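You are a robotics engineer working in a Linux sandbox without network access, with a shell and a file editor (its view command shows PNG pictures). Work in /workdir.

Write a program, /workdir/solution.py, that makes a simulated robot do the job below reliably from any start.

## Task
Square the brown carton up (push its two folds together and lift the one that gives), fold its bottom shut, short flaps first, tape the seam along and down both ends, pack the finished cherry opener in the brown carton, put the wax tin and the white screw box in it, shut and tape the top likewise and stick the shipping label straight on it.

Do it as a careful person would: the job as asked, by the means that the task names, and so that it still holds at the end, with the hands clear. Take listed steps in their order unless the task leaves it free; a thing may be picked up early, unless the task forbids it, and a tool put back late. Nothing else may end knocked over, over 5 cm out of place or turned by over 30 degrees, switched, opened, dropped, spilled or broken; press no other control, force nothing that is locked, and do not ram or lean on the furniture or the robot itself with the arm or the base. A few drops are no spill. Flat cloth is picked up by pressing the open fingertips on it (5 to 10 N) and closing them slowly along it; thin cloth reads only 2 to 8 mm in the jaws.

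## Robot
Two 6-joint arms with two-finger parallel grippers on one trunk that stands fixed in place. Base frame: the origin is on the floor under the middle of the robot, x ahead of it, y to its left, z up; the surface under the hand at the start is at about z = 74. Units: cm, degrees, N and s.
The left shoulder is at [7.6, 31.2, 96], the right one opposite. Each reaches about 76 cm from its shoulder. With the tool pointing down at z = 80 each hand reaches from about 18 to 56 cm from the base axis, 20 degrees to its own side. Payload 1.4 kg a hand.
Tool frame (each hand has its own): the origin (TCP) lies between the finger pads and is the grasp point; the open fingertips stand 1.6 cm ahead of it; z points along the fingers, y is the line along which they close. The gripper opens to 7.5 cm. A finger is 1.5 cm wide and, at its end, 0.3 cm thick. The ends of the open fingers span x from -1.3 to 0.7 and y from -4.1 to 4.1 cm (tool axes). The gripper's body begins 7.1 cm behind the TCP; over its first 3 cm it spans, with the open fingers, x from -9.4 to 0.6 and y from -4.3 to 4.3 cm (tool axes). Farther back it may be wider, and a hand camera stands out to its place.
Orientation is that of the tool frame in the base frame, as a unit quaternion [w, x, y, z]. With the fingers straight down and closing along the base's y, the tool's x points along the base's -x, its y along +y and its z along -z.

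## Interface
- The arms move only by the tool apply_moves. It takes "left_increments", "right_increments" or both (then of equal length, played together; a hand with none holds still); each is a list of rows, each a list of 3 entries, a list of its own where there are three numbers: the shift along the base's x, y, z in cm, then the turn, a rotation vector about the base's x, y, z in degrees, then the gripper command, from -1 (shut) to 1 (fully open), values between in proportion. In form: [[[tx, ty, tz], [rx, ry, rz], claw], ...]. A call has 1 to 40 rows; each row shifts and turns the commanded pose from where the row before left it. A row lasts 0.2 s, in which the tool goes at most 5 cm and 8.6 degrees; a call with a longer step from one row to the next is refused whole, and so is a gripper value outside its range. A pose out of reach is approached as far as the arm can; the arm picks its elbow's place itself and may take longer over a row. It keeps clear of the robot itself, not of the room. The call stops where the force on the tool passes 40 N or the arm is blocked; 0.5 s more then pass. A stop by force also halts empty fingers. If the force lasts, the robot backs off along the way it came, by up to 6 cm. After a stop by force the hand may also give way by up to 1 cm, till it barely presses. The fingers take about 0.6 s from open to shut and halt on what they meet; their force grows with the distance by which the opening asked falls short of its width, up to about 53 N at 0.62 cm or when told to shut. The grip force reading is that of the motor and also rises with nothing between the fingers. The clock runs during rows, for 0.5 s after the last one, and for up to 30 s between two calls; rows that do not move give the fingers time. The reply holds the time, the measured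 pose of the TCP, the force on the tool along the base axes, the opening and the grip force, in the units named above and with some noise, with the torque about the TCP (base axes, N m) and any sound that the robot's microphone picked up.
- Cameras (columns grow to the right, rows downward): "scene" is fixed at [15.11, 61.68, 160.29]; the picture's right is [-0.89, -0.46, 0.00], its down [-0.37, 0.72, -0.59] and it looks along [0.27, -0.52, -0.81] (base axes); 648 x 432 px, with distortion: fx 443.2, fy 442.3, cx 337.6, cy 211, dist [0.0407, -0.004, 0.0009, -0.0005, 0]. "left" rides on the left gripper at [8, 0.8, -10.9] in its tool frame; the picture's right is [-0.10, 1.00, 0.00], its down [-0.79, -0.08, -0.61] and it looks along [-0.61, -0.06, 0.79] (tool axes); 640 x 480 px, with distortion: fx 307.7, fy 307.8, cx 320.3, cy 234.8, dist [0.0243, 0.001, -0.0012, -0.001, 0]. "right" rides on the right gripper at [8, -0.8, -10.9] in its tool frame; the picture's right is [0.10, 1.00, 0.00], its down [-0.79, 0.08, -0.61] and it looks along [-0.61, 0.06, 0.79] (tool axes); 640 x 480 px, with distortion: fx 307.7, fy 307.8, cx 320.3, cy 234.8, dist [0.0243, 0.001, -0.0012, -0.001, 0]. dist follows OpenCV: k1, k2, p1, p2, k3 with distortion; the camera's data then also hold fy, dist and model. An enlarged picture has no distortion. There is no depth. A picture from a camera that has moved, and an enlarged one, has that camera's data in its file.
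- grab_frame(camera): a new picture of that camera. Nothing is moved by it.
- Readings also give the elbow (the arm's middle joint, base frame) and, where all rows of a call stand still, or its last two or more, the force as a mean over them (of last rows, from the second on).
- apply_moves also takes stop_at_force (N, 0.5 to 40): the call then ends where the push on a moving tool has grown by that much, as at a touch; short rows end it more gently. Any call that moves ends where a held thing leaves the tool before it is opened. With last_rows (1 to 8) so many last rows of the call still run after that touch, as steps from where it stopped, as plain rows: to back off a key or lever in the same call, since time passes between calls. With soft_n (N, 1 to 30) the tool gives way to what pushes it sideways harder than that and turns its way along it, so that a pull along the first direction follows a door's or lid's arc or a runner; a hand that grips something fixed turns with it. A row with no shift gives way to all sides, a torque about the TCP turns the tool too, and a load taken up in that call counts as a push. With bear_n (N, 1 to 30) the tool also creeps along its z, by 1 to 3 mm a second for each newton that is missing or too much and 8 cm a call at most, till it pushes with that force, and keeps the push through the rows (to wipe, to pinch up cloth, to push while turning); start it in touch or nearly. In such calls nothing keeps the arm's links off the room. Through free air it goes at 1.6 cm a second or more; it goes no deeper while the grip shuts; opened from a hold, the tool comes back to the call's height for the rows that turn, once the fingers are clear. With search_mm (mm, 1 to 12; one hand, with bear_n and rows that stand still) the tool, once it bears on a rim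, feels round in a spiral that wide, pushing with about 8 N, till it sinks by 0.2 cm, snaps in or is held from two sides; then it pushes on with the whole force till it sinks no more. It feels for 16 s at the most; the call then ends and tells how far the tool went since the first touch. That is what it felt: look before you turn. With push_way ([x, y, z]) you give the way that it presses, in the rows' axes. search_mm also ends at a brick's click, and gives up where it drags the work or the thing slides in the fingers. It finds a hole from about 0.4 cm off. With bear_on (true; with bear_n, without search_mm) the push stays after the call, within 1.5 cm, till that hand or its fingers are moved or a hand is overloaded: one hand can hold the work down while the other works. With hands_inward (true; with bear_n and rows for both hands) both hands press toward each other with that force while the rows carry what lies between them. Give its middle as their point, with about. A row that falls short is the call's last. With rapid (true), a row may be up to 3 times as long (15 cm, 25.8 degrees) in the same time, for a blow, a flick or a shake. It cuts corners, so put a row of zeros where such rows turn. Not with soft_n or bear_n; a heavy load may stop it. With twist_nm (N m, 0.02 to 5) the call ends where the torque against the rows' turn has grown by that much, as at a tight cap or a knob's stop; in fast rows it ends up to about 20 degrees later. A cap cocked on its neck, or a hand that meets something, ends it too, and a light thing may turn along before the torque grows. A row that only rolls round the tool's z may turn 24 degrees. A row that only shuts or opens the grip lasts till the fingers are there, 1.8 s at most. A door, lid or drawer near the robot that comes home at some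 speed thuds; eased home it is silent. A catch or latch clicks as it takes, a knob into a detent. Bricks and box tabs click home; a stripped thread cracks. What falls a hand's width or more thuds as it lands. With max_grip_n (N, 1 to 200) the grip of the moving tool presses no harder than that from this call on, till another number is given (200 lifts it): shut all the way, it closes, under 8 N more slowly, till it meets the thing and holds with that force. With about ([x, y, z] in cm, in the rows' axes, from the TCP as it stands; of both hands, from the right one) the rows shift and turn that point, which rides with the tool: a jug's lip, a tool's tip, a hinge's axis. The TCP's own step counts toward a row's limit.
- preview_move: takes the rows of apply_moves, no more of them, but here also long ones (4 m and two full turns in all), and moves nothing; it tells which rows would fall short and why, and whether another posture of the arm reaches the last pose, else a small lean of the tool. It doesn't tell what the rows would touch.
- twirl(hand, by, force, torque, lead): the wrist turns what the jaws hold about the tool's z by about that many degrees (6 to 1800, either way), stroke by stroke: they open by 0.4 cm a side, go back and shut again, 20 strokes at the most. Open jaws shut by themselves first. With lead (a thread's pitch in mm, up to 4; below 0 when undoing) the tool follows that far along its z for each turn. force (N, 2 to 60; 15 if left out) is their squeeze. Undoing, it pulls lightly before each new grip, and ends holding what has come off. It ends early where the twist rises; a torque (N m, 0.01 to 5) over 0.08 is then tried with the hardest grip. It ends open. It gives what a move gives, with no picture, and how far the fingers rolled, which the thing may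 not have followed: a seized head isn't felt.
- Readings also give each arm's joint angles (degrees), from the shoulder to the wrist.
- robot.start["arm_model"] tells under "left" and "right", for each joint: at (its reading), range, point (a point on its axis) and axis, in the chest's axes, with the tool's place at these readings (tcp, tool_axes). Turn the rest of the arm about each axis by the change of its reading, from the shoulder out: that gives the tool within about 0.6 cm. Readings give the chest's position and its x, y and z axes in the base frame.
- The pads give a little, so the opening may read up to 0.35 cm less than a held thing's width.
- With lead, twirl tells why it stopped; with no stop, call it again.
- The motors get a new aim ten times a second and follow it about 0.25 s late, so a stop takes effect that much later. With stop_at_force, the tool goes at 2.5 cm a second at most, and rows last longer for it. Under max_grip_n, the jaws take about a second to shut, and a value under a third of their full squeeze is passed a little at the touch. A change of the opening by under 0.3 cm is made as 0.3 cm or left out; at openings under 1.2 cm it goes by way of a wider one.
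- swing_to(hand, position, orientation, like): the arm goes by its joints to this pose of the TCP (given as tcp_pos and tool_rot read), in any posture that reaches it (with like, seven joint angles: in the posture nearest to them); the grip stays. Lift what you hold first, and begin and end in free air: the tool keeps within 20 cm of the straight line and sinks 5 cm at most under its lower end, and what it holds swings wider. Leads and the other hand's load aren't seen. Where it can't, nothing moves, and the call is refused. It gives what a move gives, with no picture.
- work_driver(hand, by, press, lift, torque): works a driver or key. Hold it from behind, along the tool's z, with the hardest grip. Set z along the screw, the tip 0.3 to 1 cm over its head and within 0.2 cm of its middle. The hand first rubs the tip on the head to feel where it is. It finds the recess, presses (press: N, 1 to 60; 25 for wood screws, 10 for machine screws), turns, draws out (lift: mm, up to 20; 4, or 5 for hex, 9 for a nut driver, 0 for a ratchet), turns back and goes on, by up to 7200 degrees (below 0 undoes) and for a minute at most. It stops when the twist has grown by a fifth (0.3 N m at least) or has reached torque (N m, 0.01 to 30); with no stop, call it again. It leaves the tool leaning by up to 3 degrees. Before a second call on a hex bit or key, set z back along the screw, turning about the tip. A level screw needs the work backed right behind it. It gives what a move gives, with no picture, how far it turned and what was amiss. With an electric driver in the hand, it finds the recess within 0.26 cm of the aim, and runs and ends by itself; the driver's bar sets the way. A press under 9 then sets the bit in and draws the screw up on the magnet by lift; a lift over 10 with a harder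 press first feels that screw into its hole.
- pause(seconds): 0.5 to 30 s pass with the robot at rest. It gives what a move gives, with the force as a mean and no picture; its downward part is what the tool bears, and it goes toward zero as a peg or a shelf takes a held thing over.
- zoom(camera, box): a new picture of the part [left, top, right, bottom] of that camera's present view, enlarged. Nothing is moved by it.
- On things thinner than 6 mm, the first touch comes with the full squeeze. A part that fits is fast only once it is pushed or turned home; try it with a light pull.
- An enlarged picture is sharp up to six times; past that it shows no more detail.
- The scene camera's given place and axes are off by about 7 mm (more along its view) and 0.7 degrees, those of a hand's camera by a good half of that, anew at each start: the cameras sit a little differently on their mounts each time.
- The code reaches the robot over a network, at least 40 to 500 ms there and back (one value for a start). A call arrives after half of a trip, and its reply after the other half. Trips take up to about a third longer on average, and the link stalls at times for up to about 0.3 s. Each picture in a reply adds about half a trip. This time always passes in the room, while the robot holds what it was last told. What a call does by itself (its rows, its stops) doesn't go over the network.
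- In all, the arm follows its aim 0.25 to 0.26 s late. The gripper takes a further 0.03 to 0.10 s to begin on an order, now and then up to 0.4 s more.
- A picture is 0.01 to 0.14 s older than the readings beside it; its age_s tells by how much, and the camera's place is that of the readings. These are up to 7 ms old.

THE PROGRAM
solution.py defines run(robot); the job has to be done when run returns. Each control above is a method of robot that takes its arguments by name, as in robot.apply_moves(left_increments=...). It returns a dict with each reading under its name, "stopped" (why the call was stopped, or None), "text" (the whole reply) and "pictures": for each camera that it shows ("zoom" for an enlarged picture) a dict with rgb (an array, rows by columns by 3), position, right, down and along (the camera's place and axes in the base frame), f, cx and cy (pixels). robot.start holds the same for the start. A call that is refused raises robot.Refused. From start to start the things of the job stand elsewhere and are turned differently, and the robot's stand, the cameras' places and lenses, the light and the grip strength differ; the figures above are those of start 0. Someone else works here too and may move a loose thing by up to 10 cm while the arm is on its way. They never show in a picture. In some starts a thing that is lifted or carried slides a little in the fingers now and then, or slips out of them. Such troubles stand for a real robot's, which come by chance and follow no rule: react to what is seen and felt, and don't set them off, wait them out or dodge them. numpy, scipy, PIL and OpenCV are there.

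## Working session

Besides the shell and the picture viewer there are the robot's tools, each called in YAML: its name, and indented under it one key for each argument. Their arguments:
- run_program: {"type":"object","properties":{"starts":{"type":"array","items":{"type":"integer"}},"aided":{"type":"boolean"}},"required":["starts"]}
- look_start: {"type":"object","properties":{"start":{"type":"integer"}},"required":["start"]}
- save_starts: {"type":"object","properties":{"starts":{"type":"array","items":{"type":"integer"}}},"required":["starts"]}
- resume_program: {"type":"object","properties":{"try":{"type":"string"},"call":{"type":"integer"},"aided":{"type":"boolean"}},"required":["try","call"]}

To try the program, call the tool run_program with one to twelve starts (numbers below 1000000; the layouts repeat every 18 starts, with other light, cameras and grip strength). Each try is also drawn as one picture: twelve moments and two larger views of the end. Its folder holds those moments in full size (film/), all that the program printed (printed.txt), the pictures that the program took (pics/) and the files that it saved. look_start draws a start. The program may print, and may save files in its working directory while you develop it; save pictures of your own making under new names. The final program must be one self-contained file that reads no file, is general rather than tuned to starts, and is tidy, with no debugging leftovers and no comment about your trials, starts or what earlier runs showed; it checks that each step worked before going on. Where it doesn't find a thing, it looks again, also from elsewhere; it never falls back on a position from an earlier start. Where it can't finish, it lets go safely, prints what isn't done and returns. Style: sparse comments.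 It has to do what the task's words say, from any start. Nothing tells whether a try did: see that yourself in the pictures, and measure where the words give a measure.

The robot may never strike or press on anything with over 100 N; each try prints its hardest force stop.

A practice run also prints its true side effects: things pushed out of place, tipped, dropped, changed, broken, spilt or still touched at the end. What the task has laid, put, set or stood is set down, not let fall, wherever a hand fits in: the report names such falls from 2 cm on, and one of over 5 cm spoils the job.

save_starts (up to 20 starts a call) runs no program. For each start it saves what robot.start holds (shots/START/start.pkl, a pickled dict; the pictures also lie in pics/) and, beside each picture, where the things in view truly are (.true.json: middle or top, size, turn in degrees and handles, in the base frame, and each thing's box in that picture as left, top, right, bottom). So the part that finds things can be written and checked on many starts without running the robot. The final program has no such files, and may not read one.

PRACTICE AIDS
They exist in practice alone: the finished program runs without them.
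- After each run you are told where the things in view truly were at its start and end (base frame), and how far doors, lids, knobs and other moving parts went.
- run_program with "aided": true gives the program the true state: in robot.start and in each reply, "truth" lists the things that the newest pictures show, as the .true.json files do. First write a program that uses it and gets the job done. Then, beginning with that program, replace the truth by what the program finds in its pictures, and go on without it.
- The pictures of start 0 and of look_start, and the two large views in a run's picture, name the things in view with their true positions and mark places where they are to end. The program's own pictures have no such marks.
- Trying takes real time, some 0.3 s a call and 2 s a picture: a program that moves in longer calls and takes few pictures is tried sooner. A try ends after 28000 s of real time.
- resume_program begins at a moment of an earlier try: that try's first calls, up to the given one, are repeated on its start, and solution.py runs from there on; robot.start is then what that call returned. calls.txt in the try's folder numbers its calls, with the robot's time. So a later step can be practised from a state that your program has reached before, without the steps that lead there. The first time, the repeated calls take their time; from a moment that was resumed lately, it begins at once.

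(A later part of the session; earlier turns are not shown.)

```bash
cd /workdir && cat src/50_eyes.py src/90_job.py dev/hooks.py dev/build.py dev/lib.py
```

```text
# ---------------------------------------------------------------- looking

# Varied postures of the right arm that face the table; the left arm takes their mirror images.
SURVEY = np.array([(7, 2, 116, 60, 11, -50), (66, -11, 153, -4, -43, -75), (50, 32, 79, 60, -9, 6),
                   (64, 25, 88, 78, -21, 99), (-4, -20, 152, 37, 56, 46), (0, -38, 116, 79, 31, 26)])
UNSEEN = [block((0, 100), (-60, 60), (0, 84)), block((48, 100), (-36, 31), (0, 101)), block((27, 100), (35, 90), (0, 95)),
          block((52, 100), (38, 90), (0, 108)), block((-90, 100), (-90, -42.5), (0, 200))]


class Eyes(Motion):
    """Finds things with the hand cameras."""

    def __init__(self, robot):
        super().__init__(robot)
        for arm in self.arms:
            arm.camera = inv(arm.pose) @ View(robot.start["pictures"][arm.name]).pose
            arm.cast = np.zeros(2)
        self.place = {}

    def snap(self, arm):
        view = View(self.robot.grab_frame(camera=arm.name)["pictures"][arm.name], arm.cast)
        other = self.other(arm)
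        view.arm, view.raw, view.opening, view.other = arm, arm.raw, arm.opening, (other.raw, other.opening)
        self.orient(view)
        return view

    def orient(self, view):
        """Place a view's camera and hide what the robot covers in it."""
        arm, other = view.arm, self.other(view.arm)
        hand = arm.tool(view.raw + arm.offset)
        view.pose = hand @ arm.camera
        raw, opening = view.other
        bare = sum(map(len, LINK_BALLS.values())) + 2 * len(FINGER_BALLS)
        centres, radii = other.balls(raw + other.offset, opening)
        view.hidden = view.rim | view.paint(placed(hand, hand_solids(view.opening)) + [PLATFORM], 4) | view.paint_balls(centres[:bare], radii[:bare])

    def find_fingertips(self, arm, views):
        """Set the camera's colour cast by the grey gripper, and its place by the two open fingertips."""
        arm.cast += np.median([[tone[420:, 250:390].mean() for tone in view.tones()[:2]] for view in views], 0)
        light = np.sort([view.rgb.max(2) for view in views], 0)[-3:].mean(0)
        view, tips = views[0], vec(0.35, [-4, 4], 1.6)
        view.pose, rays = arm.camera, []
        for u, v in view.project(tips).astype(int):
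            patch = light[v - 50:v + 50, u - 60:u + 60]
            dark = patch < (np.percentile(patch, 2) + np.percentile(patch, 50)) / 2
            _, parts = cv2.connectedComponents(cv2.morphologyEx(dark.astype(np.uint8), cv2.MORPH_OPEN, np.ones((3, 3))))
            finger = np.argwhere(parts == np.bincount(parts[-1], dark[-1]).argmax())[:, ::-1]
            rays.append(view.ray(finger[finger[:, 1] < finger[:, 1].min() + 3].mean(0) + (u - 60, v - 50)))
        depths = np.linalg.lstsq(vec(-rays[0], rays[1]), tips[1] - tips[0], rcond=None)[0]
        moved = (tips - rays * depths[:, None]).mean(0) - pos(arm.camera)
        if norm(moved) < 2:
            arm.camera = at(*moved) @ arm.camera
        self.orient(view)

    def calibrate(self, views):
        """Find the flat carton, and with it how each arm and camera truly stands."""
        for arm in self.arms:
            self.find_fingertips(arm, [view for view in views if view.arm is arm])
        for view in views:
            self.orient(view)
        flat, cameras = carton_solids(FLAT), [arm.camera for arm in self.arms]

        def model(x):
            for arm, camera, own in zip(self.arms, cameras, x[3:].reshape(2, -1)):
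                arm.offset, arm.base, arm.camera = own[:6].copy(), at(*own[6:9]), turn(own[9:]) @ camera
            for view in views:
                view.pose = view.arm.tool(view.raw + view.arm.offset) @ view.arm.camera
            return {brown: placed(on_table(x) @ at(z=LYING), flat)}

        place = search(views, brown, flat, TABLE, (5, 90), (-60, 50), np.arange(-44, 45, 4), count=1, cell=1.0)[0]
        spread = np.r_[4, 4, 5, np.tile([2] * 6 + [0.5] * 6, 2)]
        x, match = fit(views, model, np.r_[place, np.zeros(24)], spread, (48, 36, 24, 14, 8, 5, 4))
        if match < 0.6:
            raise Trouble("the flat carton was not found")
        for view in views:
            self.orient(view)
        return on_table(x) @ at(z=LYING)

    def viewpoint(self, arm, target, span=(22, 34), way=EZ, cone=40, skip=()):
        """A hand pose whose camera sees a point, above the fingers, from about a given direction."""
        count, draw = 3000, self.random
        out = unit(unit(way) + unit(draw.randn(count, 3)) * sincos(cone)[0] * draw.rand(count, 1) ** 0.4)
        eyes = target + out * draw.uniform(*span, (count, 1))
        facing = rz(np.degrees(np.arctan2(out[:, 1], out[:, 0]))) @ ry(180 + np.degrees(np.arccos(out[:, 2])))
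        poses = at(*eyes.T) @ facing @ rz(draw.uniform(0, 360, count)) @ rx(-19) @ inv(arm.camera)
        rating = self.rate(arm, poses, room=4)
        sight = target + (eyes - target)[:, None] * np.linspace(0.2, 1, 12)[:, None]
        for solid in [PLATFORM] + [s for name, solids in self.room.items() if name not in skip for s in solids]:
            rating[distance(sight, solid).min(1) < 1.5] *= 0.3
        merit = rating + 2 * out @ unit(way) - norm(arm.solve(poses)[0] - arm.q, axis=1) / 400
        if rating.max() < 0.15:
            raise Trouble(f"the {arm.name} camera cannot be brought there")
        return poses[np.argmax(merit - 9 * (rating < 0.15))]

    def look(self, arm, target, *where, **how):
        self.travel(arm, self.viewpoint(arm, target, *where, **how))
        return self.snap(arm)

    def note(self, name, pose):
        self.place[name] = pose
        self.room[name] = placed(pose, KINDS[name].bulk)

    def locate(self, name, views, middle, reach, least=0.5):
        """Note where a thing lies within a region of the table; False if the views do not show it there."""
        kind = KINDS[name]
        colour, solids = next(iter(kind.looks.items()))
        colour, solids, height = kind.mark or (colour, solids, corners(solids)[:, 2].max())
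        taken = [s for other, parts in self.room.items() if other not in (name, "table", "feeder", "unseen") for s in parts]
        xs, ys = vec(middle[:2] - reach, middle[:2] + reach)
        fits = [fit(views, lambda x: {c: placed(on_table(x), parts) for c, parts in kind.looks.items()},
                    place, (2, 2, 10 if len(kind.yaws) > 1 else 0.5), (18, 12, 8, 5, 4))
                for place in search(views, colour, solids, TABLE + height, xs, ys, kind.yaws, taken)]
        place, match = max(fits, key=lambda f: f[1])
        if match > least:
            self.note(name, on_table(place))
        return match > least

    def find(self, name, arm):
        """Look at a thing's last place, then ever farther round."""
        table = pos(self.place["table"])
        last = pos(self.place.get(name, self.place["table"]) @ at(*corners(KINDS[name].bulk).mean(0)))
        targets = [last] * 2 + sorted(table + vec(*grid([-14, 16], [-34, 0, 34]), 2), key=lambda p: norm(p - last))
        for k, target in enumerate(targets):
            eye = arm if k < 2 or abs(target[1]) < 20 else self.arms[int(target[1] < 0)]
            try:
                view = self.look(eye, target, (22, 34) if k == 0 else (32, 48), EZ - 0.2 * k % 0.6 * EX, 50, (name, "feeder"))
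            except Trouble:
                continue
            if self.locate(name, [view], target, 30, 0.55):
                return self.place[name]
        raise Trouble(f"the {name} was not found")

    def survey(self):
        self.room, views = {"unseen": UNSEEN}, []
        for arm in self.arms:
            self.rest(arm)
        for arm in self.arms:
            for q in SURVEY * vec(-arm.side, 1, 1, 1, -arm.side, -arm.side):
                self.travel(arm, arm.tool(q))
                views.append(self.snap(arm))
            for x in (36, 64):
                views.append(self.look(arm, vec(x, 35 * arm.side - 4, TABLE), (36, 50), cone=50, skip=("unseen",)))
            self.rest(arm)
        carton = self.calibrate(views)
        self.room["carton"] = placed(carton, carton_solids(FLAT))
        if not self.locate("table", views, vec(50, 0), vec(50, 70), 0.15):
            raise Trouble("the table's edges were not found")
        found = {name: self.locate(name, views, pos(self.place["table"]), vec(33, 47), 0.45) for name in list(KINDS)[1:]}
        if found["leaflet"]:
            del self.room["unseen"]
        for name in found:
            if not found[name]:
                self.find(name, self.left)
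        self.room.pop("unseen", None)
        self.room["feeder"] = placed(self.place["label"], [FEEDER])
        return carton


class Job(Eyes):
    def steps(self):
        return [("look round", self.survey)]

    def work(self, first=0):
        steps = self.steps()
        for k in range(first, len(steps)):
            try:
                self.attempt(k, steps[k][1])
            except Trouble as trouble:
                print(f"Stopped: {trouble}. Not done: " + "; ".join(name for name, _ in steps[k:]) + ".")
                return

    def attempt(self, k, step):
        step()


def run(robot):
    Job(robot).work()


# ======================= development hooks =======================
import pickle, io, time, base64, zlib, traceback, sys, os
cv2.setNumThreads(1)
np.set_printoptions(precision=1,suppress=True,linewidth=250)
class DEV: calls=0; resume=None; truth={}; job=None; log=None; t=0; stop=None; verbose=False; offline=False; start=None; t0=time.process_time()
def say(*a): print(' '.join(' '.join(str(round(float(x),2)) if isinstance(x,(float,np.floating)) else str(x) for x in a).split()).replace('[ ','['),flush=True)
def freeze(job):
    G=globals()
    class P(pickle.Pickler):
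        def persistent_id(s,o):
            if o is job.robot: return 'robot'
            n=getattr(o,'__name__',None) if callable(o) else None
            if n and G.get(n) is o: return n
    f=io.BytesIO(); P(f).dump(job); return f.getvalue()
def thaw(data,robot):
    class U(pickle.Unpickler):
        def persistent_load(s,n): return robot if n=='robot' else globals()[n]
    return U(io.BytesIO(data)).load()
class Proxy:
    def __init__(s,robot): s.r=robot; s.start=robot.start; s.Refused=robot.Refused; s.note('start',{},robot.start)
    def note(s,name,kw,rep):
        DEV.t=rep.get('t',DEV.t)
        if rep.get('truth') and rep.get('pictures'): DEV.truth.update({t['name']:dict(t,call=DEV.calls) for t in rep['truth']})
        if DEV.offline: return
        if DEV.log is None: DEV.log=open('rec.pkl','wb')
        r=dict(rep); r['pictures']={n:{k:v for k,v in p.items() if k!='rgb' or name=='start'} for n,p in (rep.get('pictures') or {}).items()}
        pickle.dump((DEV.calls,name,r),DEV.log); DEV.log.flush()
    def __getattr__(s,name):
        f=getattr(s.r,name)
        def g(**kw):
            rep=f(**kw); DEV.calls+=1; s.note(name,kw,rep); return rep
        return g
_take=Motion.take
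def take(self,reply):
    if 'sent' in reply:
        for a,s in zip(self.arms,reply['sent']): a.sent=s
    if not DEV.offline: pickle.dump((DEV.calls,'sent',[a.sent for a in self.arms]),DEV.log)
    h=reply.get('heard')
    if reply['stopped'] or (h and str(h)!='rip') or 'out of reach' in reply['text']:
        say(f'#{DEV.calls}',(reply['stopped'] or '')[:70],h or '','REACH' if 'out of reach' in reply['text'] else '','<'.join(f'{f.name}' for f in traceback.extract_stack()[-3:-7:-1]))
    _take(self,reply)
    if DEV.verbose: say(f'#{DEV.calls}',*[x for a in self.arms for x in (a.name[0],apply(a.pose,a.point),'e',apply(a.pose,a.point)-apply(a.goal,a.point),'F',a.felt().round(0),a.opening)],h or '')
Motion.take=take
_attempt=Job.attempt
def checkpoint(self,k):
    if not DEV.offline: pickle.dump((k,DEV.calls,freeze(self)),open(f'step{k:02d}.pkl','wb'))
def attempt(self,k,step):
    checkpoint(self,k)
    if DEV.stop is not None and k>=DEV.stop: say('halt at',k,f'#{DEV.calls} t{DEV.t:.0f} cpu{time.process_time()-DEV.t0:.0f}'); raise SystemExit
    say(f'== {k} {self.steps()[k][0]} #{DEV.calls} t{DEV.t:.0f} cpu{time.process_time()-DEV.t0:.0f}')
    _attempt(self,k,step)
    if k==len(self.steps())-1: checkpoint(self,k+1); say(f'== end #{DEV.calls} t{DEV.t:.0f} cpu{time.process_time()-DEV.t0:.0f}')
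Job.attempt=attempt
def run(robot):
    try:
        if DEV.resume:
            k,DEV.calls,data=DEV.resume; DEV.job=job=thaw(data,Proxy(robot))
        else: k=0; DEV.job=job=Job(Proxy(robot))
        if DEV.start: k=DEV.start(job,k)
        if k is not None: job.work(k)
    except SystemExit: pass
    except Exception: print(traceback.format_exc()[-1500:])
    if not DEV.offline: print(' '*2500)
"""build.py [final] [extra.py ...] [from=RUN:START:STEP] [stop=K] [v]"""
import sys,glob,pickle,base64,zlib,os
src=''.join(open(f).read() for f in sorted(glob.glob('/workdir/src/[0-9]*.py')))
A=sys.argv[1:]
if 'final' not in A:
    src="import os; os.environ['OPENBLAS_NUM_THREADS']='1'; "+src+open('/workdir/dev/hooks.py').read()
    if os.path.exists('/workdir/dev/probes.py'): src+=open('/workdir/dev/probes.py').read()
    for a in A:
        if a.endswith('.py'): src+=open('/workdir/dev/'+a).read()
        if a=='v': src+='DEV.verbose=True\n'
        if a.startswith('stop='): src+=f'DEV.stop={a[5:]}\n'
        if a.startswith('from='):
            r,s,k=a[5:].split(':'); d=f'{int(r):03d}_start{s}'; st=pickle.load(open(f'/workdir/runs/{d}/step{int(k):02d}.pkl','rb'))
            src+=f'DEV.resume=pickle.loads(zlib.decompress(base64.b64decode({base64.b64encode(zlib.compress(pickle.dumps(st)))!r})))\n'; print('resume',d,'call',st[1])
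compile(src,'s','exec'); open('/workdir/solution.py','w').write(src); print(len(src.splitlines()),'lines')
import glob,pickle,json,sys,time,os
for _f in sorted(glob.glob('/workdir/src/[0-9]*.py')): exec(compile(open(_f).read(),_f,'exec'))
np.set_printoptions(precision=2,suppress=True,linewidth=200)
def load(f):
    c=json.load(open(f[:-4]+'.json')); c['rgb']=cv2.imread(f)[...,::-1]; return c
def draw(v,solids,im=None,col=(255,0,255)):
    im=v.rgb.copy() if im is None else im
    cs,_=cv2.findContours(v.paint(solids).astype(np.uint8),cv2.RETR_LIST,cv2.CHAIN_APPROX_NONE); cv2.drawContours(im,cs,-1,col,1); return im
def mont(ims,cols=3,w=640,f='/workdir/dev/m.png',h=None):
    ims=[cv2.resize(i,(w,h or w*3//4),interpolation=cv2.INTER_AREA) for i in ims]
    while len(ims)%cols: ims.append(ims[0]*0)
    cv2.imwrite(f,np.vstack([np.hstack(ims[i:i+cols]) for i in range(0,len(ims),cols)])[...,::-1])
def layout(k):
    T={}
    for s in (k,k+18):
        for f in glob.glob(f'/workdir/shots/{s}/pics/*.true.json'):
            for t in json.load(open(f))['things']: T.setdefault(t['name'],t)
    if os.path.exists(f'/workdir/dev/truth{k}.json'):
        for n,t in json.load(open(f'/workdir/dev/truth{k}.json')).items(): T.setdefault(n,t)
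    return T
def hooks():
    for f in ('hooks.py','probes.py'):
        if os.path.exists('/workdir/dev/'+f): exec(compile(open('/workdir/dev/'+f).read(),f,'exec'),globals())
def records(d):
    R=[]; f=open(d+'/rec.pkl','rb')
    while True:
        try: c,n,r=pickle.load(f)
        except Exception: break
        if n=='sent': R[-1][2]['sent']=r
        else: R.append((c,n,r))
    files=sorted(glob.glob(d+'/pics/*.png'),key=lambda f:int(os.path.basename(f).split('_')[0])); P=[p for c,n,r in R[1:] for p in r['pictures'].values()]
    for p,f in zip(P,files[len(files)-len(P):]): p['file']=f
    return R
class Replay:
    Refused=KeyError
    def __init__(s,d,call=0): R=records(d); s.start=R[0][2]; s.R=[r for r in R[1:] if r[0]>call]; s.last=s.start
    def apply_moves(s,**k):
        if not s.R: raise SystemExit
        if s.R[0][1] in('apply_moves','pause'): s.last=s.R.pop(0)[2]; return s.last
        return dict(s.last,stopped=None)
    pause=apply_moves
    def grab_frame(s,camera,**k):
        while s.R and s.R[0][1] in('apply_moves','pause'): DEV.job.take(dict(s.apply_moves(),stopped=None))
        if not s.R: raise SystemExit
        c,n,r=s.R.pop(0); DEV.calls=c-1
        return dict(r,pictures={n:dict(p,rgb=cv2.imread(p['file'])[...,::-1]) for n,p in r['pictures'].items()})
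def rundir(r,s): return f'/workdir/runs/{int(r):03d}_start{s}'
def restore(r,s,k):
    k,c,data=pickle.load(open(rundir(r,s)+f'/step{int(k):02d}.pkl','rb')); DEV.offline=True; DEV.calls=c; DEV.truth={}
    for cc,n,rep in records(rundir(r,s)):
        if cc<=c and rep.get('pictures'): DEV.truth.update({t['name']:dict(t,call=cc) for t in rep.get('truth') or []})
    DEV.job=thaw(data,Proxy(Replay(rundir(r,s),c))); return DEV.job
hooks()
def crop(v,solids,pad=1.25,out=400,over=None):
    uv=v.project(corners(solids)); c=(uv.min(0)+uv.max(0))/2; k=min(8,out/((uv.max(0)-uv.min(0))*(1,4/3)).max()/pad)
    import copy; w=copy.copy(v); o=vec(out/2,out*3/8)-c*k
    w.rgb=cv2.warpAffine(v.rgb,np.array([[k,0,o[0]],[0,k,o[1]]]),(out,out*3//4)); w.f=v.f*k; w.mid=v.mid*k+o; w.rim=w.rgb[...,0]>0; im=None
    for s,col in zip([solids] if over is None else over,[(255,0,255),(0,255,0),(255,0,0),(0,255,255)]*9): im=draw(w,s,im,col)
    return w.rgb if im is None else im
def visible(v,solids): return (sample(v.hidden,v.project(corners(solids)),1.)==0).mean()
def cal(s): return thaw(open(f'/tmp/cal{s}.pkl','rb').read(),None)
STARTS=(0,1,2,3,4,5,7,10,11,13,15,16)
```

```bash
cd /workdir; ls old; ls runs | tail -70 | tr '\n' ' '; ls /tmp/cal*
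```

```text
exp0.py
exp1.py
exp10.py
exp11.py
exp12.py
exp13.py
exp14.py
exp15.py
exp16.py
exp17.py
exp18.py
exp19.py
exp2.py
exp3.py
exp4.py
exp5.py
exp6.py
exp7.py
exp8.py
exp9.py
f1.py
fitc.py
fitk.py
rect.py
s2.py
s3.py
s4.py
s5.py
scan1.py
summ.py
002_start1 003_start1 003_start13 005_start13 006_start15 007_start9 008_start9 009_start9 010_start9 011_start9 012_start9 013_start9 014_start17 015_start17 016_start17 017_start17 018_start17 019_start9 020_start9 021_start9 022_start9 023_start9 024_start9 025_start9 026_start9 027_start9 028_start9 029_start9 030_start9 031_start9 032_start9 033_start9 034_start9 035_start9 036_start9 037_start9 038_start9 039_start9 040_start9 041_start9 042_start9 043_start17 044_start17 045_start9 046_start9 047_start17 047_start35 047_start53 048_start0 048_start1 048_start10 048_start11 048_start13 048_start15 048_start16 048_start2 048_start3 048_start4 048_start5 048_start7 /tmp/cal0.pkl
/tmp/cal1.pkl
/tmp/cal10.pkl
/tmp/cal11.pkl
/tmp/cal13.pkl
/tmp/cal15.pkl
/tmp/cal16.pkl
/tmp/cal2.pkl
/tmp/cal3.pkl
/tmp/cal4.pkl
/tmp/cal5.pkl
/tmp/cal7.pkl
```

View /workdir/start0/pics/000_scene.png

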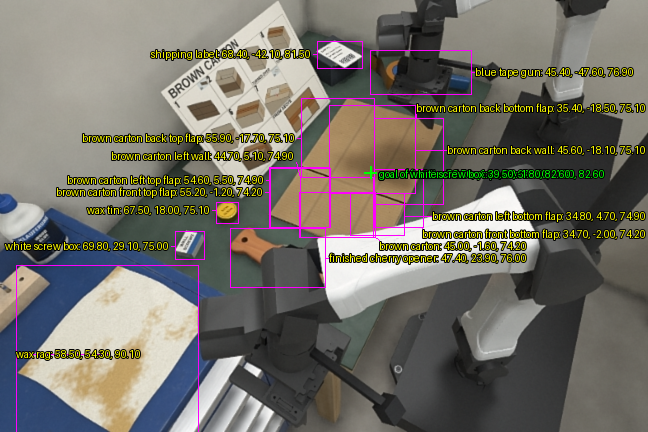

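```bash
cd /workdir && ls
```

```text
dev
old
pics
runs
shots
solution.py
src
start0
```

```bash
cd /workdir && cat old/exp2.py old/exp3.py old/exp6.py old/exp7.py old/exp11.py; cat dev/com.py
```

```text
def run(robot):
    b=boot(robot)
    T=TR(b); C=np.array(T['carton']['centre']);C[2]=74; Y=rz(T['carton']['yaw']+90)
    W=lambda u,v,z: C+Y@vec(u,v,z)
    RL=lambda a: Y@rx(-a)@DOWN
    RR=lambda a: Y@rx(a)@DOWN
    def det():
        T=TR(b); print('      fold',T['back wall']['pivot'],T['back wall']['now'],'tipR',tp(b.R).round(2).tolist(),'tipL',tp(b.L).round(2).tolist())
    l0=35;r0=28
    b.move(left=[tip(W(-8,17.5,22),RL(l0),-1),tip(W(0,17,15),RL(l0)),tip(W(0,16.5,3),RL(l0))],right=[tip(W(0,-33,15),RR(r0),-1),tip(W(0,-32.7,3),RR(r0))])
    b.move(left=[push('left',W(0,16.5,0),RL(l0),[0,0,-5])],right=[push('right',W(0,-32.7,0),RR(r0),[0,0,-5])],step=0.6)
    zl,zr=tp(b.L)[2]-74,tp(b.R)[2]-74; print(zl,zr)
    b.move(left=[tip(W(0,16,zl),RL(l0))],right=[tip(W(0,-32.5,zr+0.8),RR(r0))],step=0.6)
    for i in range(2): track(b,right=tip(W(0,-32.2,zr+0.8),RR(r0)))
    dz=b.R.cp[2]-b.R.p[2]
    for F,z in [(3,0),(8,0),(12,1),(15,1),(18,1),(21,1),(24,1),(27,1),(30,1),(33,1)]:
        b.move(left=[push('left',W(0,15.3-F*.04,zl),RL(l0),Y@vec(0,-F,-1))],right=[push('right',W(0,-31.7+F*.04,zr+0.8+dz+z),RR(r0),Y@vec(0,F,0))],step=0.5)
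        peek(b);det()
        if TR(b)['left wall']['now']>10: break
    shot(b,'all','scene',W(0,-10,8),35)
def run(robot):
    b=boot(robot)
    C=vec(39.5,12.2,74); Y=np.eye(3)
    W=lambda u,v,z: C+Y@vec(u,v,z)
    RL=lambda a: Y@rx(-a)@DOWN
    RR=lambda a: Y@rx(a)@DOWN
    def st(a):
        s,c=np.sin(np.radians(a)),np.cos(np.radians(a))
        sh=-12*min(1,(1-c))
        d=unit(vec(0,30+16.4*c,-16.4*s))
        F=np.interp(a,[10,20,35,60],[18,13,9,7])
        return (push('left',W(0,15.2+sh,0.15),RL(np.interp(a,[30,110],[35,60])),Y@vec(0,-F*d[1],-1)),
                push('right',W(0,sh-15.1-16.4*c,0.6+16.4*s),RR(np.interp(a,[20,120],[28,20])),Y@d*F))
    prev=5
    for a in [12,20,30,45,60,75,90,100,110,120,130,120,110,100,90,80,70]:
        P=[st(x) for x in np.linspace(prev,a,5)[1:]]; prev=a
        b.move(left=[p[0] for p in P],right=[p[1] for p in P],step=0.8)
        peek(b); print('     fold',TR(b)['back wall']['pivot'],tp(b.R),tp(b.L))
        if TR(b)["left wall"]["now"]<3: return
        if a==130: shot(b,'all','scene',W(0,-10,8),35)
    b.move(right=[(b.R.cp+vec(0,-3,4),b.R.cR)])
    shot(b,'all','scene',W(0,-10,8),35)
    robot.pause(seconds=10); b.calls+=1
    peek(b)
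def run(robot):
    b=boot(robot); peek(b)
    T=TR(b); C=np.array(T['carton']['centre']);C[2]=74+8.6; Y=rz(T['carton']['yaw']+90); C=C+Y@vec(0,-0.5,0)
    b.move(left=[(b.L.cp+vec(0,3,10),b.L.cR)],right=[(b.R.cp+vec(0,-5,0),b.R.cR)])
    p0=28
    both(b,[(C+vec(0,0,8),Y,p0+20,5,0),(C,Y,p0,3,0)])
    both(b,[(C,Y,p0,0,0),(C,Y,p0,0,7)],step=0.8)
    shot(b,'a','scene',C,35)
    D=vec(38,0,74+14.4); I=np.eye(3)
    both(b,[(C+vec(0,0,6),Y,p0+15,0,7),((C+D)/2+vec(0,0,7),I,p0+45,0,7)],step=1.5,spin=5)
    shot(b,'a','scene',C,35)
    both(b,[(D+vec(0,0,3.5),I,p0+70,0,7),(D+vec(0,0,2),I,p0+90,0,7)],step=1.5,spin=5)
    shot(b,'a','scene',C,35)
    both(b,[(D+vec(0,0,-0.2),I,p0+90,0,7)],step=0.5)
    both(b,[(D,I,p0+90,0,0),(D,I,p0+90,3,0)],step=0.8)
    shot(b,'a','scene',C,35)
def run(robot):
    b=boot(robot)
    C=vec(38.45,0.2,94.6)
    H=('left','right')
    def sf(h,a,rho=6.0):
        s,c=sc(a); return push(h,C+vec(0,SIDE[h]*(15-rho*s+0.5*c),-0.4+rho*c+0.5*s),lean(h,85,np.interp(a,[0,60,100,135,180],[50,40,30,15,-3]),1),2*vec(0,-SIDE[h]*c,-s))
    for top,hold_ in [(150,0),(150,10),(165,0),(180,0)]:
        b.move(**chk(**{h:[sf(h,a) for a in np.linspace(70,top,7)] for h in H}),step=1.5)
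        if hold_: b.take(robot.pause(seconds=hold_))
        shot(b,'s','scene',C,28)
        b.move(**{h:[sf(h,a) for a in np.linspace(top,60,7)] for h in H},step=1.5)
        peek(b)
    b.take(robot.pause(seconds=20)); peek(b)
def cpose(b,d):
    if getattr(b.robot,'dry',0): return vec(*d[:2],94.6),rz(d[2])
    peek(b); c=TR(b)['carton']; Y=rz(c['yaw']+90); C=np.array(c['centre'])+Y@vec(8.4,0,0); C[2]=94.6
    return C,Y
def run(robot):
    b=boot(robot); C,Y=cpose(b,(39,-1.5,-5))
    def at(h,u,z,fu=0,fz=0,ps=88,v=0,c=-1):
        s=-SIDE[h]; return push(h,C+Y@vec(s*u,v,z),lean(h,ps,45,1),Y@vec(-s*fu,0,-fz),c)
    b.move(right=[at('right',2.2,1,v=-3),at('right',3.5,5,v=-2),at('right',7,6),at('right',11,4),at('right',11,-1.5,ps=90)],left=[at('left',10,6.6,ps=65)],step=1.5)
    peek(b)
    AS=[0,10,20,30,45,60,75,90]
    XS=[-0.3,0.9,2.1,3.2,4.5,5.3,5.6,5.6]; ZS=[6.4,6.4,6.1,5.7,4.7,3.5,2.0,0.3]
    FX=[1,4,6.5,8,8,6.5,3.5,0]; FZ=[0,0.7,2.3,4.5,5.5,5.5,5.5,8]
    f=lambda a,T: np.interp(a,AS,T)
    h,o='left','right'
    for a in [0,15,30,45,60,75,90]:
        b.move(**{h:[at(h,8.4-f(a,XS),f(a,ZS),f(a,FX),f(a,FZ),65+a/4)],o:[at(o,8.9,-1.5,f(a,FX),ps=90)]},step=1.0); peek(b)
        print('      ',a,Y.T@(tp(b.arms[h])-C),felt(b.arms[h],tp(b.arms[h])),Y.T@(tp(b.arms[o])-C))
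    shot(b,'l','scene',C,30)
    for i in range(4): b.take(robot.pause(seconds=30))
    b.move(**{h:[at(h,2.8,1),at(h,4,6),at(h,8,9)],o:[at(o,11,-1.5)]},step=1.5); peek(b)
    shot(b,'l','scene',C,30)
TIP=vec(-0.3,0,1.6)
def tip(p,R,c=None):
    return (np.array(p)-R@TIP,R) if c is None else (np.array(p)-R@TIP,R,c)
def track(b,left=None,right=None,gain=1.0,zfree=(),**kw):
    w={}
    for n,t in (('left',left),('right',right)):
        if t is None: continue
        a=b.arms[n]
        dp=(a.cp-a.p)*gain; dr=rotvec(a.cR@a.R.T)*gain
        p=t[0]+dp; R=turn(dr)@t[1]
        w[n]=[(p,R)+tuple(t[2:])]
    return b.move(**w,**kw)
def peek(b):
    rep=b.robot.grab_frame(camera='scene'); b.calls+=1
    b.last=dict(b.last,truth=rep['truth']); print('    ->',cstate(b))
def push(hand,P,R,F,c=None):
    p,R1=loaded(hand,np.array(P)-R@TIP,R,np.array(F,float),np.array(P))
    return (p,R1) if c is None else (p,R1,c)
def tp(a): return a.p+a.R@TIP
def gun(b):
    T=TR(b); g=T.get('blue tape gun'); print('     ',[v for k,v in g.items() if k not in('box','name','size')] if g else None,[ (n,t) for n,t in T.items() if 'tape' in n and 'gun' not in n])
def view_pose(hand,eye,target,off=15,rolls=range(-180,180,10)):
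    best=None; d=unit(np.array(target,float)-eye)
    for r in rolls:
        R=rot(d,r)@axes(d,x=vec(-0.01,0,-1))@ry(off)
        p=np.array(eye)-R@vec(8,0.8*SIDE[hand],-10.9); m=solve_arm(hand,p,R)[1]-abs(r)*0.05
        if (p+R@TIP)[2]>77 and (best is None or m>best[0]): best=(m,p,R)
    print('view margin',best[0])
    return best[1:]
def loaded2(hand,p,R,loads,torque=(0,0,0)):
    F=sum(np.array(f,float) for f,_ in loads); M=sum(np.cross((np.array(a)-p)/100,f) for f,a in loads)+np.array(torque)
    return loaded(hand,p,R,F,p,M)
BE=0
RG=axes(vec(np.sin(np.radians(BE)),0,-np.cos(np.radians(BE))),x=EX); PG=vec(-19,3.45,-0.6)
GV=lambda t: rx(-t)@np.column_stack([-EZ,-EY,-EX])
def hold(P,t,F=(0,0,0),Y=np.eye(3)):
    P=np.array(P,float); G=Y@GV(t)
    return loaded2('right',P+G@PG,G@RG,[(vec(0,0,4.0),P+G@vec(-12,4.5,-0.3)),(F,P)])
def roller(b):
    G=b.R.R@RG.T; P=b.R.p-G@PG
    print('      roller',P,'tilt',round(np.degrees(np.arctan2(-G[1,0],-G[2,0])),1),'axis',G[:,2].round(2).tolist(),'M',b.R.torque.round(2).tolist()); return P
def side_pose(hand,C,Y,psi,gap,F,al=35,c=1,ψs=None):
    s=SIDE[hand]
    R=Y@ry(psi)@axes(vec(np.sin(np.radians(al)),-s*np.cos(np.radians(al)),0),y=-s*EZ)
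    return push(hand,np.array(C)+Y@vec(0,s*(15.5+gap),0),R,Y@vec(0,-s*F,0.7 if F else 0),c)
def both(b,seq,**kw):
    return b.move(left=[side_pose('left',*s) for s in seq],right=[side_pose('right',*s) for s in seq],**kw)
def lean(hand,psi,side,sg):
    s=SIDE[hand]; a=np.radians(side)
    return ry(psi)@axes(vec(np.cos(a),-s*np.sin(a),0),y=sg*s*EZ)
def sc(a): return np.sin(np.radians(a)),np.cos(np.radians(a))
def chk(**p):
    print('   margins',{n:np.array([solve_arm(n,w[0],w[1])[1] for w in P]).round(0).tolist() for n,P in p.items()}); return p
def felt(a,at):
    qc=solve_arm(a.name,a.cp,a.cR)[0]; pts,ax,_,_=chain(a.name,a.q)
    w=1/vec(0.5,0.8,0.8,0.08,0.08,0.08)
    J=np.cross(ax,(at-pts)/100)
    return np.linalg.lstsq(J*w[:,None],(qc-a.q)/JOINT_GIVE*w,rcond=None)[0]
def cpose(b,d):
    if type(b.robot).__name__=='Mock': return vec(*d[:2],94.6),rz(d[2])
    peek(b); c=TR(b)['carton']; Y=rz(c['yaw']+90); C=np.array(c['centre'])+Y@vec(8.4,0,0); C[2]=94.6
    return C,Y
def find_view(hand,target,ok,score,n=20000):
    rs=np.random.RandomState(0); best=None
    for q in rs.uniform(vec(-80,-50,20,-80,-80,-110),vec(80,80,160,80,80,110),(n,6)):
        pts,_,p,R=chain(hand,q); eye=p+R@vec(8,0,-10.9)
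        if unit(target-eye)@R@vec(-0.61,0,0.79)>0.87 and p[2]>82 and eye[2]>82 and ok(pts,p,eye):
            s=score(eye)
            if best is None or s>best[0]: best=(s,p,R,eye)
    print('view',best[3],best[1]); return best[1:3]
def true_roller(b):
    if type(b.robot).__name__=='Mock': return
    C,Y=cpose(b,None); g=TR(b)['blue tape gun']; c=Y.T@(np.array(g['centre'])-C); d=Y.T@(np.array(g['handles'][0])-g['centre'])
    t=np.degrees(np.arctan2(d[1],d[2]))-10.3; P=c+GV(t)@vec(14.1,-5.1,0); P[0]-=d[0]*1.4
    print('      TRUE roller',P,'t',round(t))
```

```bash
cd /workdir && cat old/exp12.py old/exp17.py old/exp18.py old/exp19.py dev/gunh.py dev/coll.py; cat dev/t.py dev/lay.py
```

```text
def run(robot):
    b=boot(robot); C,Y=cpose(b,(38.35,-2.4,-10))
    def at(C,Y,z,fz=0,v=3,c=0.5): return push('left',C+Y@vec(0,v,z),Y@lean('left',90,38,1),(0,0,-fz),c)
    b.move(left=[at(C,Y,8.5),at(C,Y,6)],right=[(b.R.cp+vec(0,-3,10),b.R.cR),(vec(36,-28,104),lean('right',60,30,1))])
    for z,F in ((4,2),(3,5),(2,8),(1,10),(0.3,13)):
        b.move(left=[at(C,Y,z,F)],step=0.7); peek(b); print('   ',Y.T@(tp(b.L)-C),felt(b.L,tp(b.L)))
    shot(b,'l','scene',C,30); gun(b)
    for f in (0.25,0.5,0.75,1):
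        b.move(left=[at(C+vec(0,5,0)*f,rz(-10+30*f),0.3,13)],step=0.5,spin=3); peek(b); print('   ',tp(b.L),felt(b.L,tp(b.L)))
    shot(b,'l','scene',C,30); gun(b)
def run(robot):
    b=boot(robot); C,Y=cpose(b,(37.85,1.8,-4))
    def go(h,v,z,t,fv=0,fz=0,step=0.7,u=0):
        s=SIDE[h]; b.move(**{h:[ghold(h,C+Y@vec(u,s*v,z),Y@GH(h,t),Y@vec(0,-s*fv,-fz))]},step=step)
        print('      rel',Y.T@(gpose(b.arms[h])[0]-C))
    b.move(left=[holder('left',C,Y,4),holder('left',C,Y,5,v=17,c=1)])
    go('right',7,1.2,10,0,5); go('right',-1,1.2,10,1,5)
    for z in (3,5,6,7,8,9,10): go('right',-1,z,10)
    shot(b,'a','left')
    G=rz(90)@GH('right',0); P=vec(31,0,99)
    b.glide(right=[ghold('right',P,G)],left=[ghold('left',P,G,w=0,c=1,back=9)])
    shot(b,'a','left'); inhand(b,b.R)
    P,G=gpose(b.R)
    b.move(left=[ghold('left',P,G,w=0,c=1)],step=1.5)
    shot(b,'a','left')
    b.move(left=[(b.L.cp,b.L.cR,-1)],max_grip_n=200)
    shot(b,'a','scene',P+vec(0,0,20),20)
    b.move(right=[(b.R.p,b.R.R,1)],left=[ghold('left',P,G)])
    b.move(right=[ghold('right',P,G,w=0,back=9)],step=1.5)
    shot(b,'a','right'); inhand(b,b.L)
    b.glide(left=[ghold('left',C+Y@vec(0,19,4),Y@GH('left',0))],right=[(b.R.cp,b.R.cR)])
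    b.glide(right=[holder('right',C,Y,8,v=12),holder('right',C,Y,3)])
    b.move(right=[holder('right',C,Y,0.3,15)],step=1)
    shot(b,'a','right'); inhand(b,b.L)
    go('left',19,-6.5,3,step=2); shot(b,'a','right'); inhand(b,b.L)
    for f in (0,1,2,3,4,5): go('left',16.6,-6.5,3,f); peek(b); inhand(b,b.L)
    go('left',16.6,-1,3,4.5); go('left',17.5,3,3); go('left',13.5,3,10); go('left',13.5,1.2,10,0,5); go('left',5,1.2,10,1,5); go('left',5,3,10)
    b.move(right=[holder('right',C,Y,4),holder('right',C,Y,5,v=19,c=1)])
    go('left',5,1.2,10,1,5,u=1); go('left',-6,1.2,10,1,5,u=1); go('left',-6,11,10); go('left',25,11,0,step=3)
    shot(b,'a','scene',C,25)
QUIET=True
def run(robot):
    b=boot(robot); C,Y=cpose(b,(37.6,2,-3)); h='left'; a=b.L
    def go(v,z,t,fv=0,fz=0,step=0.7,u=0,pr=True):
        b.move(left=[ghold(h,C+Y@vec(u,v,z),Y@GH(h,t),Y@vec(0,-fv,-fz))],step=step); s=b.last.get('heard','')
        if pr:
            P,G=troll(b,a); print(b.calls+BASE,(u,v,z,fv,fz),'meas',Y.T@(gpose(a)[0]-C),'true',Y.T@(P-C),'ax',np.degrees(Y.T@G[:,2])[1:],'felt',felt(a,gpose(a)[0]),s)
        return s
    go(9.7,4,10,step=3,u=2,pr=False)
    for u in (2.0,1.6,1.2,0.8,0.4,0):
        go(9.7,3,10,u=u,pr=False)
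        if go(9.7,2,10,0,6,u=u): break
    for v in (8.5,7,5.5,4,2.5,1,-1,-3): go(v,2,10,1,6,u=u)
    go(-3,13,10); go(18,8,3,step=3,pr=False)
    b.glide(right=[holder('right',C,Y,8,v=12),holder('right',C,Y,3)])
    b.move(right=[holder('right',C,Y,0.3,17)],step=1)
    go(17,-4,3,step=2)
    for f in (0,1.5,2.5,3.5,4.5,5.5,6.5):
        if go(14.4,-4,3,f): break
    for z in (-5,-6,-7,-5,-3,-1,0,1): go(14.4,z,3,f)
    go(15,3,3); go(12,3,10); go(12,2,10,0,6); go(9,2,10,1,6); go(9,13,10);go(25,13,10,step=3,pr=False)
    b.move(right=[holder('right',C,Y,4),holder('right',C,Y,5,v=19,c=1)])
    shot(b,'a','scene',C,22)
QUIET=True; STRICT=False
def run(robot):
    b=boot(robot); rs=np.random.RandomState(3); out=[]
    park={n:chain(n,vec(25*SIDE[n]*(n=='left'),-10,90,40,0,0))[2:] for n in SIDE}
    b.glide(left=[park['left']],right=[park['right']])
    for n in SIDE:
        Q=[]; s=SIDE[n]
        while len(Q)<26:
            q=rs.uniform(vec(-5,-35,40,-70,-80,-110),vec(60,50,150,85,80,110))*vec(-s,1,1,1,1,1)
            pts,_,p,R=chain(n,q); eye=p+R@vec(8,0,-10.9)
            if unit(vec(48,8,74)-eye)@R@vec(-0.45,0,0.89)>0.92 and min(p[2],eye[2],pts[4,2]-5)>97 and min(p[0],pts[4,0],eye[0])>22 and abs(p[1])<30: Q.append(q)
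        q=b.arms[n].q
        while Q:
            q=Q.pop(int(np.argmin([np.abs(x-q).sum() for x in Q]))); q0=b.arms[n].q
            b.glide(**{n:[chain(n,q)[2:]]})
            r=robot.grab_frame(camera=n); pic=r['pictures'][n]; a=b.arms[n]
            out.append(dict(n=n,qc=q,q=a.q,q0=q0,p=a.p,R=a.R,pic={k:v for k,v in pic.items() if k!='rgb'},truth=r['truth']))
        b.glide(**{n:[park[n]]})
    pickle.dump(out,open('cal.pkl','wb'))
    print(out[0]['pic'])
def GH(hand,t):
    s=SIDE[hand]; return rx(s*t)@np.column_stack([-EZ,s*EY,s*EX])
GRASP={'right':(vec(-19,3.45,-0.6),axes(-EZ,x=EX)),'left':(vec(-26,3.45,0.8),axes(EZ,x=EX))}
def ghold(hand,P,G,F=(0,0,0),w=4.0,c=None,back=0):
    pg,rg=GRASP[hand]; P=np.array(P,float)
    r=loaded2(hand,P+G@(pg-back*rg[:,2]),G@rg,[(vec(0,0,w),P+G@vec(-12,4.5,-0.3)),(F,P)])
    return r if c is None else r+(c,)
def gpose(a):
    pg,rg=GRASP[a.name]; G=a.R@rg.T; return a.p-G@pg,G
def holder(hand,C,Y,z,fz=0,v=4,c=0.5): return push(hand,C+Y@vec(0,v*SIDE[hand],z),Y@lean(hand,90,38,1),(0,0,-fz),c)
def inhand(b,a):
    if type(b.robot).__name__=='Mock': return
    g=TR(b).get('blue tape gun')
    if g:
        P,G=gpose(a); print('      gun centre err',G.T@(g['centre']-P)-vec(-14.1,5.1,0),'handle err',G.T@(g['handles'][0]-P)-vec(-23.44,3.4,0),'grip',b.last[a.name+'_grip_force'])
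def troll(b,a):
    if type(b.robot).__name__=='Mock': return gpose(a)
    rep=b.robot.grab_frame(camera='scene'); b.calls+=1; b.last=dict(b.last,truth=rep['truth'])
    g=TR(b)['blue tape gun']; P,G=gpose(a); d=unit(np.array(g['centre'])-g['handles'][0])
    G=turn(np.degrees(np.cross(G@unit(vec(9.34,1.7,0)),d)))@G
    return g['centre']+G@vec(14.1,-5.1,0),G
from kin import *
np.set_printoptions(precision=1,suppress=True,linewidth=200)
S0=np.array([(0,0,0,0,5),(0,0,0,7,4.5),(0,0,0,13,4.5),(0,0,0,20,4.5),(0,0,0,26.4,5),(1,4,0,5,4.5),(1,10,0,6,4),(1,15,0,6,4),(1,20,0,6,4),(2,0,0,0,4.8),(2,4,0,3,4.3),(2,7.4,0,6,4.5),
 (3,-4.4,0,-16.6,4.5),(3,-4.4,0,-12,3.6),(3,-2,2.3,-8.3,2.8),(3,-2,-2.3,-8.3,2.8),(3,-6.8,2.3,-8.3,2.8),(3,-6.8,-2.3,-8.3,2.8),(3,8.3,0,-12,2.2),(3,4,0,-12.5,1),
 (3,-2.5,3,-4,2.3),(3,-2.5,-3,-4,2.3),(3,-.8,3.9,-.5,1.2),(3,-.8,-3.9,-.5,1.2)],float)
LK=S0[:,0].astype(int); RAD=S0[:,4]
def spheres(n,q,op=7.5):
    pts,_,p,R=chain(n,q); R2=rz(q[0])@ry(q[1]); R3=R2@ry(q[2]-90); R4=R3@ry(q[3])
    S=S0[:,1:4].copy(); S[-2:,1]*=(op+.3)/7.8; S[-4:-2,1]*=(op+4)/11.5
    return np.array([pts[1],pts[2],pts[3],p])[LK]+np.einsum('kij,kj->ki',np.array([R2,R3,R4,R])[LK],S)
def pair(a,ra,b,rb): return (np.linalg.norm(a[:,None]-b,axis=2)-ra[:,None]-rb).min()
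def boxd(a,ra,c,Y,half):
    d=np.abs((a-c)@Y)-half
    return (np.linalg.norm(np.maximum(d,0),axis=1)+np.minimum(d.max(1),0)-ra).min()
def body(a):
    return min(boxd(a[5:],RAD[5:],vec(0,0,80),np.eye(3),vec(12,40,9.5)),(np.hypot(a[:,0],a[:,1])-RAD-4).min(),pair(a[12:],RAD[12:],a[:4],RAD[:4]))
GUN=np.array([(0,0,1.5,1.4),(0,0,-1.5,1.4),(-3,2.5,0,3)]+[(-10.6+3*np.cos(a),5.95+3*np.sin(a),0,3.2) for a in np.arange(6)*np.pi/3]+[(-x,3.45,0,1.7) for x in (18,21,24,28)])
GE=lambda t: rx(t)@np.column_stack([-EZ,EY,EX])
def grasp(A,d): return vec(-d,3.45,0),ry(-A)@DOWN
from lib import *; import lib
np.set_printoptions(precision=1,formatter={'float':lambda x:f'{x:4.1f}'})
fits=[]; _f=fit
def f2(*a,**k): fits.append(_f(*a,**k)); return fits[-1]
lib.fit=f2
for s in STARTS:
    j=cal(s); T=layout(s); t0=time.time(); j.place={}; j.room={'carton':placed(on_table(j.x)@at(z=LYING),carton_solids(2))}
    def F(n): return j.G@on_table((*T[n]['centre'][:2],T[n]['yaw']))
    TR={'table':F('blue tape gun')@rz(-10)@at(11.1,36.85),'leaflet':F('leaflet')@rz(90)@at(-9.65),'gun':F('blue tape gun')@at(14.1,-5.1),'opener':F('finished cherry opener')@rz(180),'tin':F('wax tin'),'label':F('shipping label')@rz(90),'box':F('white screw box')}
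    print(f'{s:2d}',end=' ')
    for n in KINDS:
        fits.clear(); j.locate(n,j.views,*((vec(50,0),vec(50,70),.15) if n=='table' else (pos(j.place['table']),vec(33,47),.45)))
        x,m=max(fits,key=lambda f:f[1]); e=inv(TR[n])@on_table(x)
        if n in('table','opener','box','gun'): print(n[:3],vec(*pos(e)[:2],0 if n=='tin' else (yaw(e)+90)%180-90),'%2d/%2d'%(m*99,99*max([f[1] for f in fits if norm(f[0][:2]-x[:2])>2] or [0])),end=' ')
    print(round(time.time()-t0))
import json,glob,numpy as np
def layout(k):
    T={}
    for s in (k,k+18):
        for f in glob.glob(f'/workdir/shots/{s}/pics/*.true.json'):
            d=json.load(open(f))
            for t in (d if isinstance(d,list) else d.get('things',d)): T.setdefault(t['name'],t)
    return T
if __name__=='__main__':
    for k in range(18):
        T=layout(k); s=f'{k:2d}'
        for n,a in (('brown carton','C'),('blue tape gun','G'),('finished cherry opener','O'),('wax tin','T'),('white screw box','B'),('shipping label','L'),('leaflet','F')):
            t=T.get(n); s+=f" {a}({t['centre'][0]:.0f},{t['centre'][1]:.0f},{t['yaw']:.0f})".ljust(17) if t else f' {a} -'.ljust(17)
        print(s,set(n for n in T if 'carton' not in n)-{'blue tape gun','finished cherry opener','wax tin','white screw box','shipping label','leaflet','wax rag'} or '')
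```

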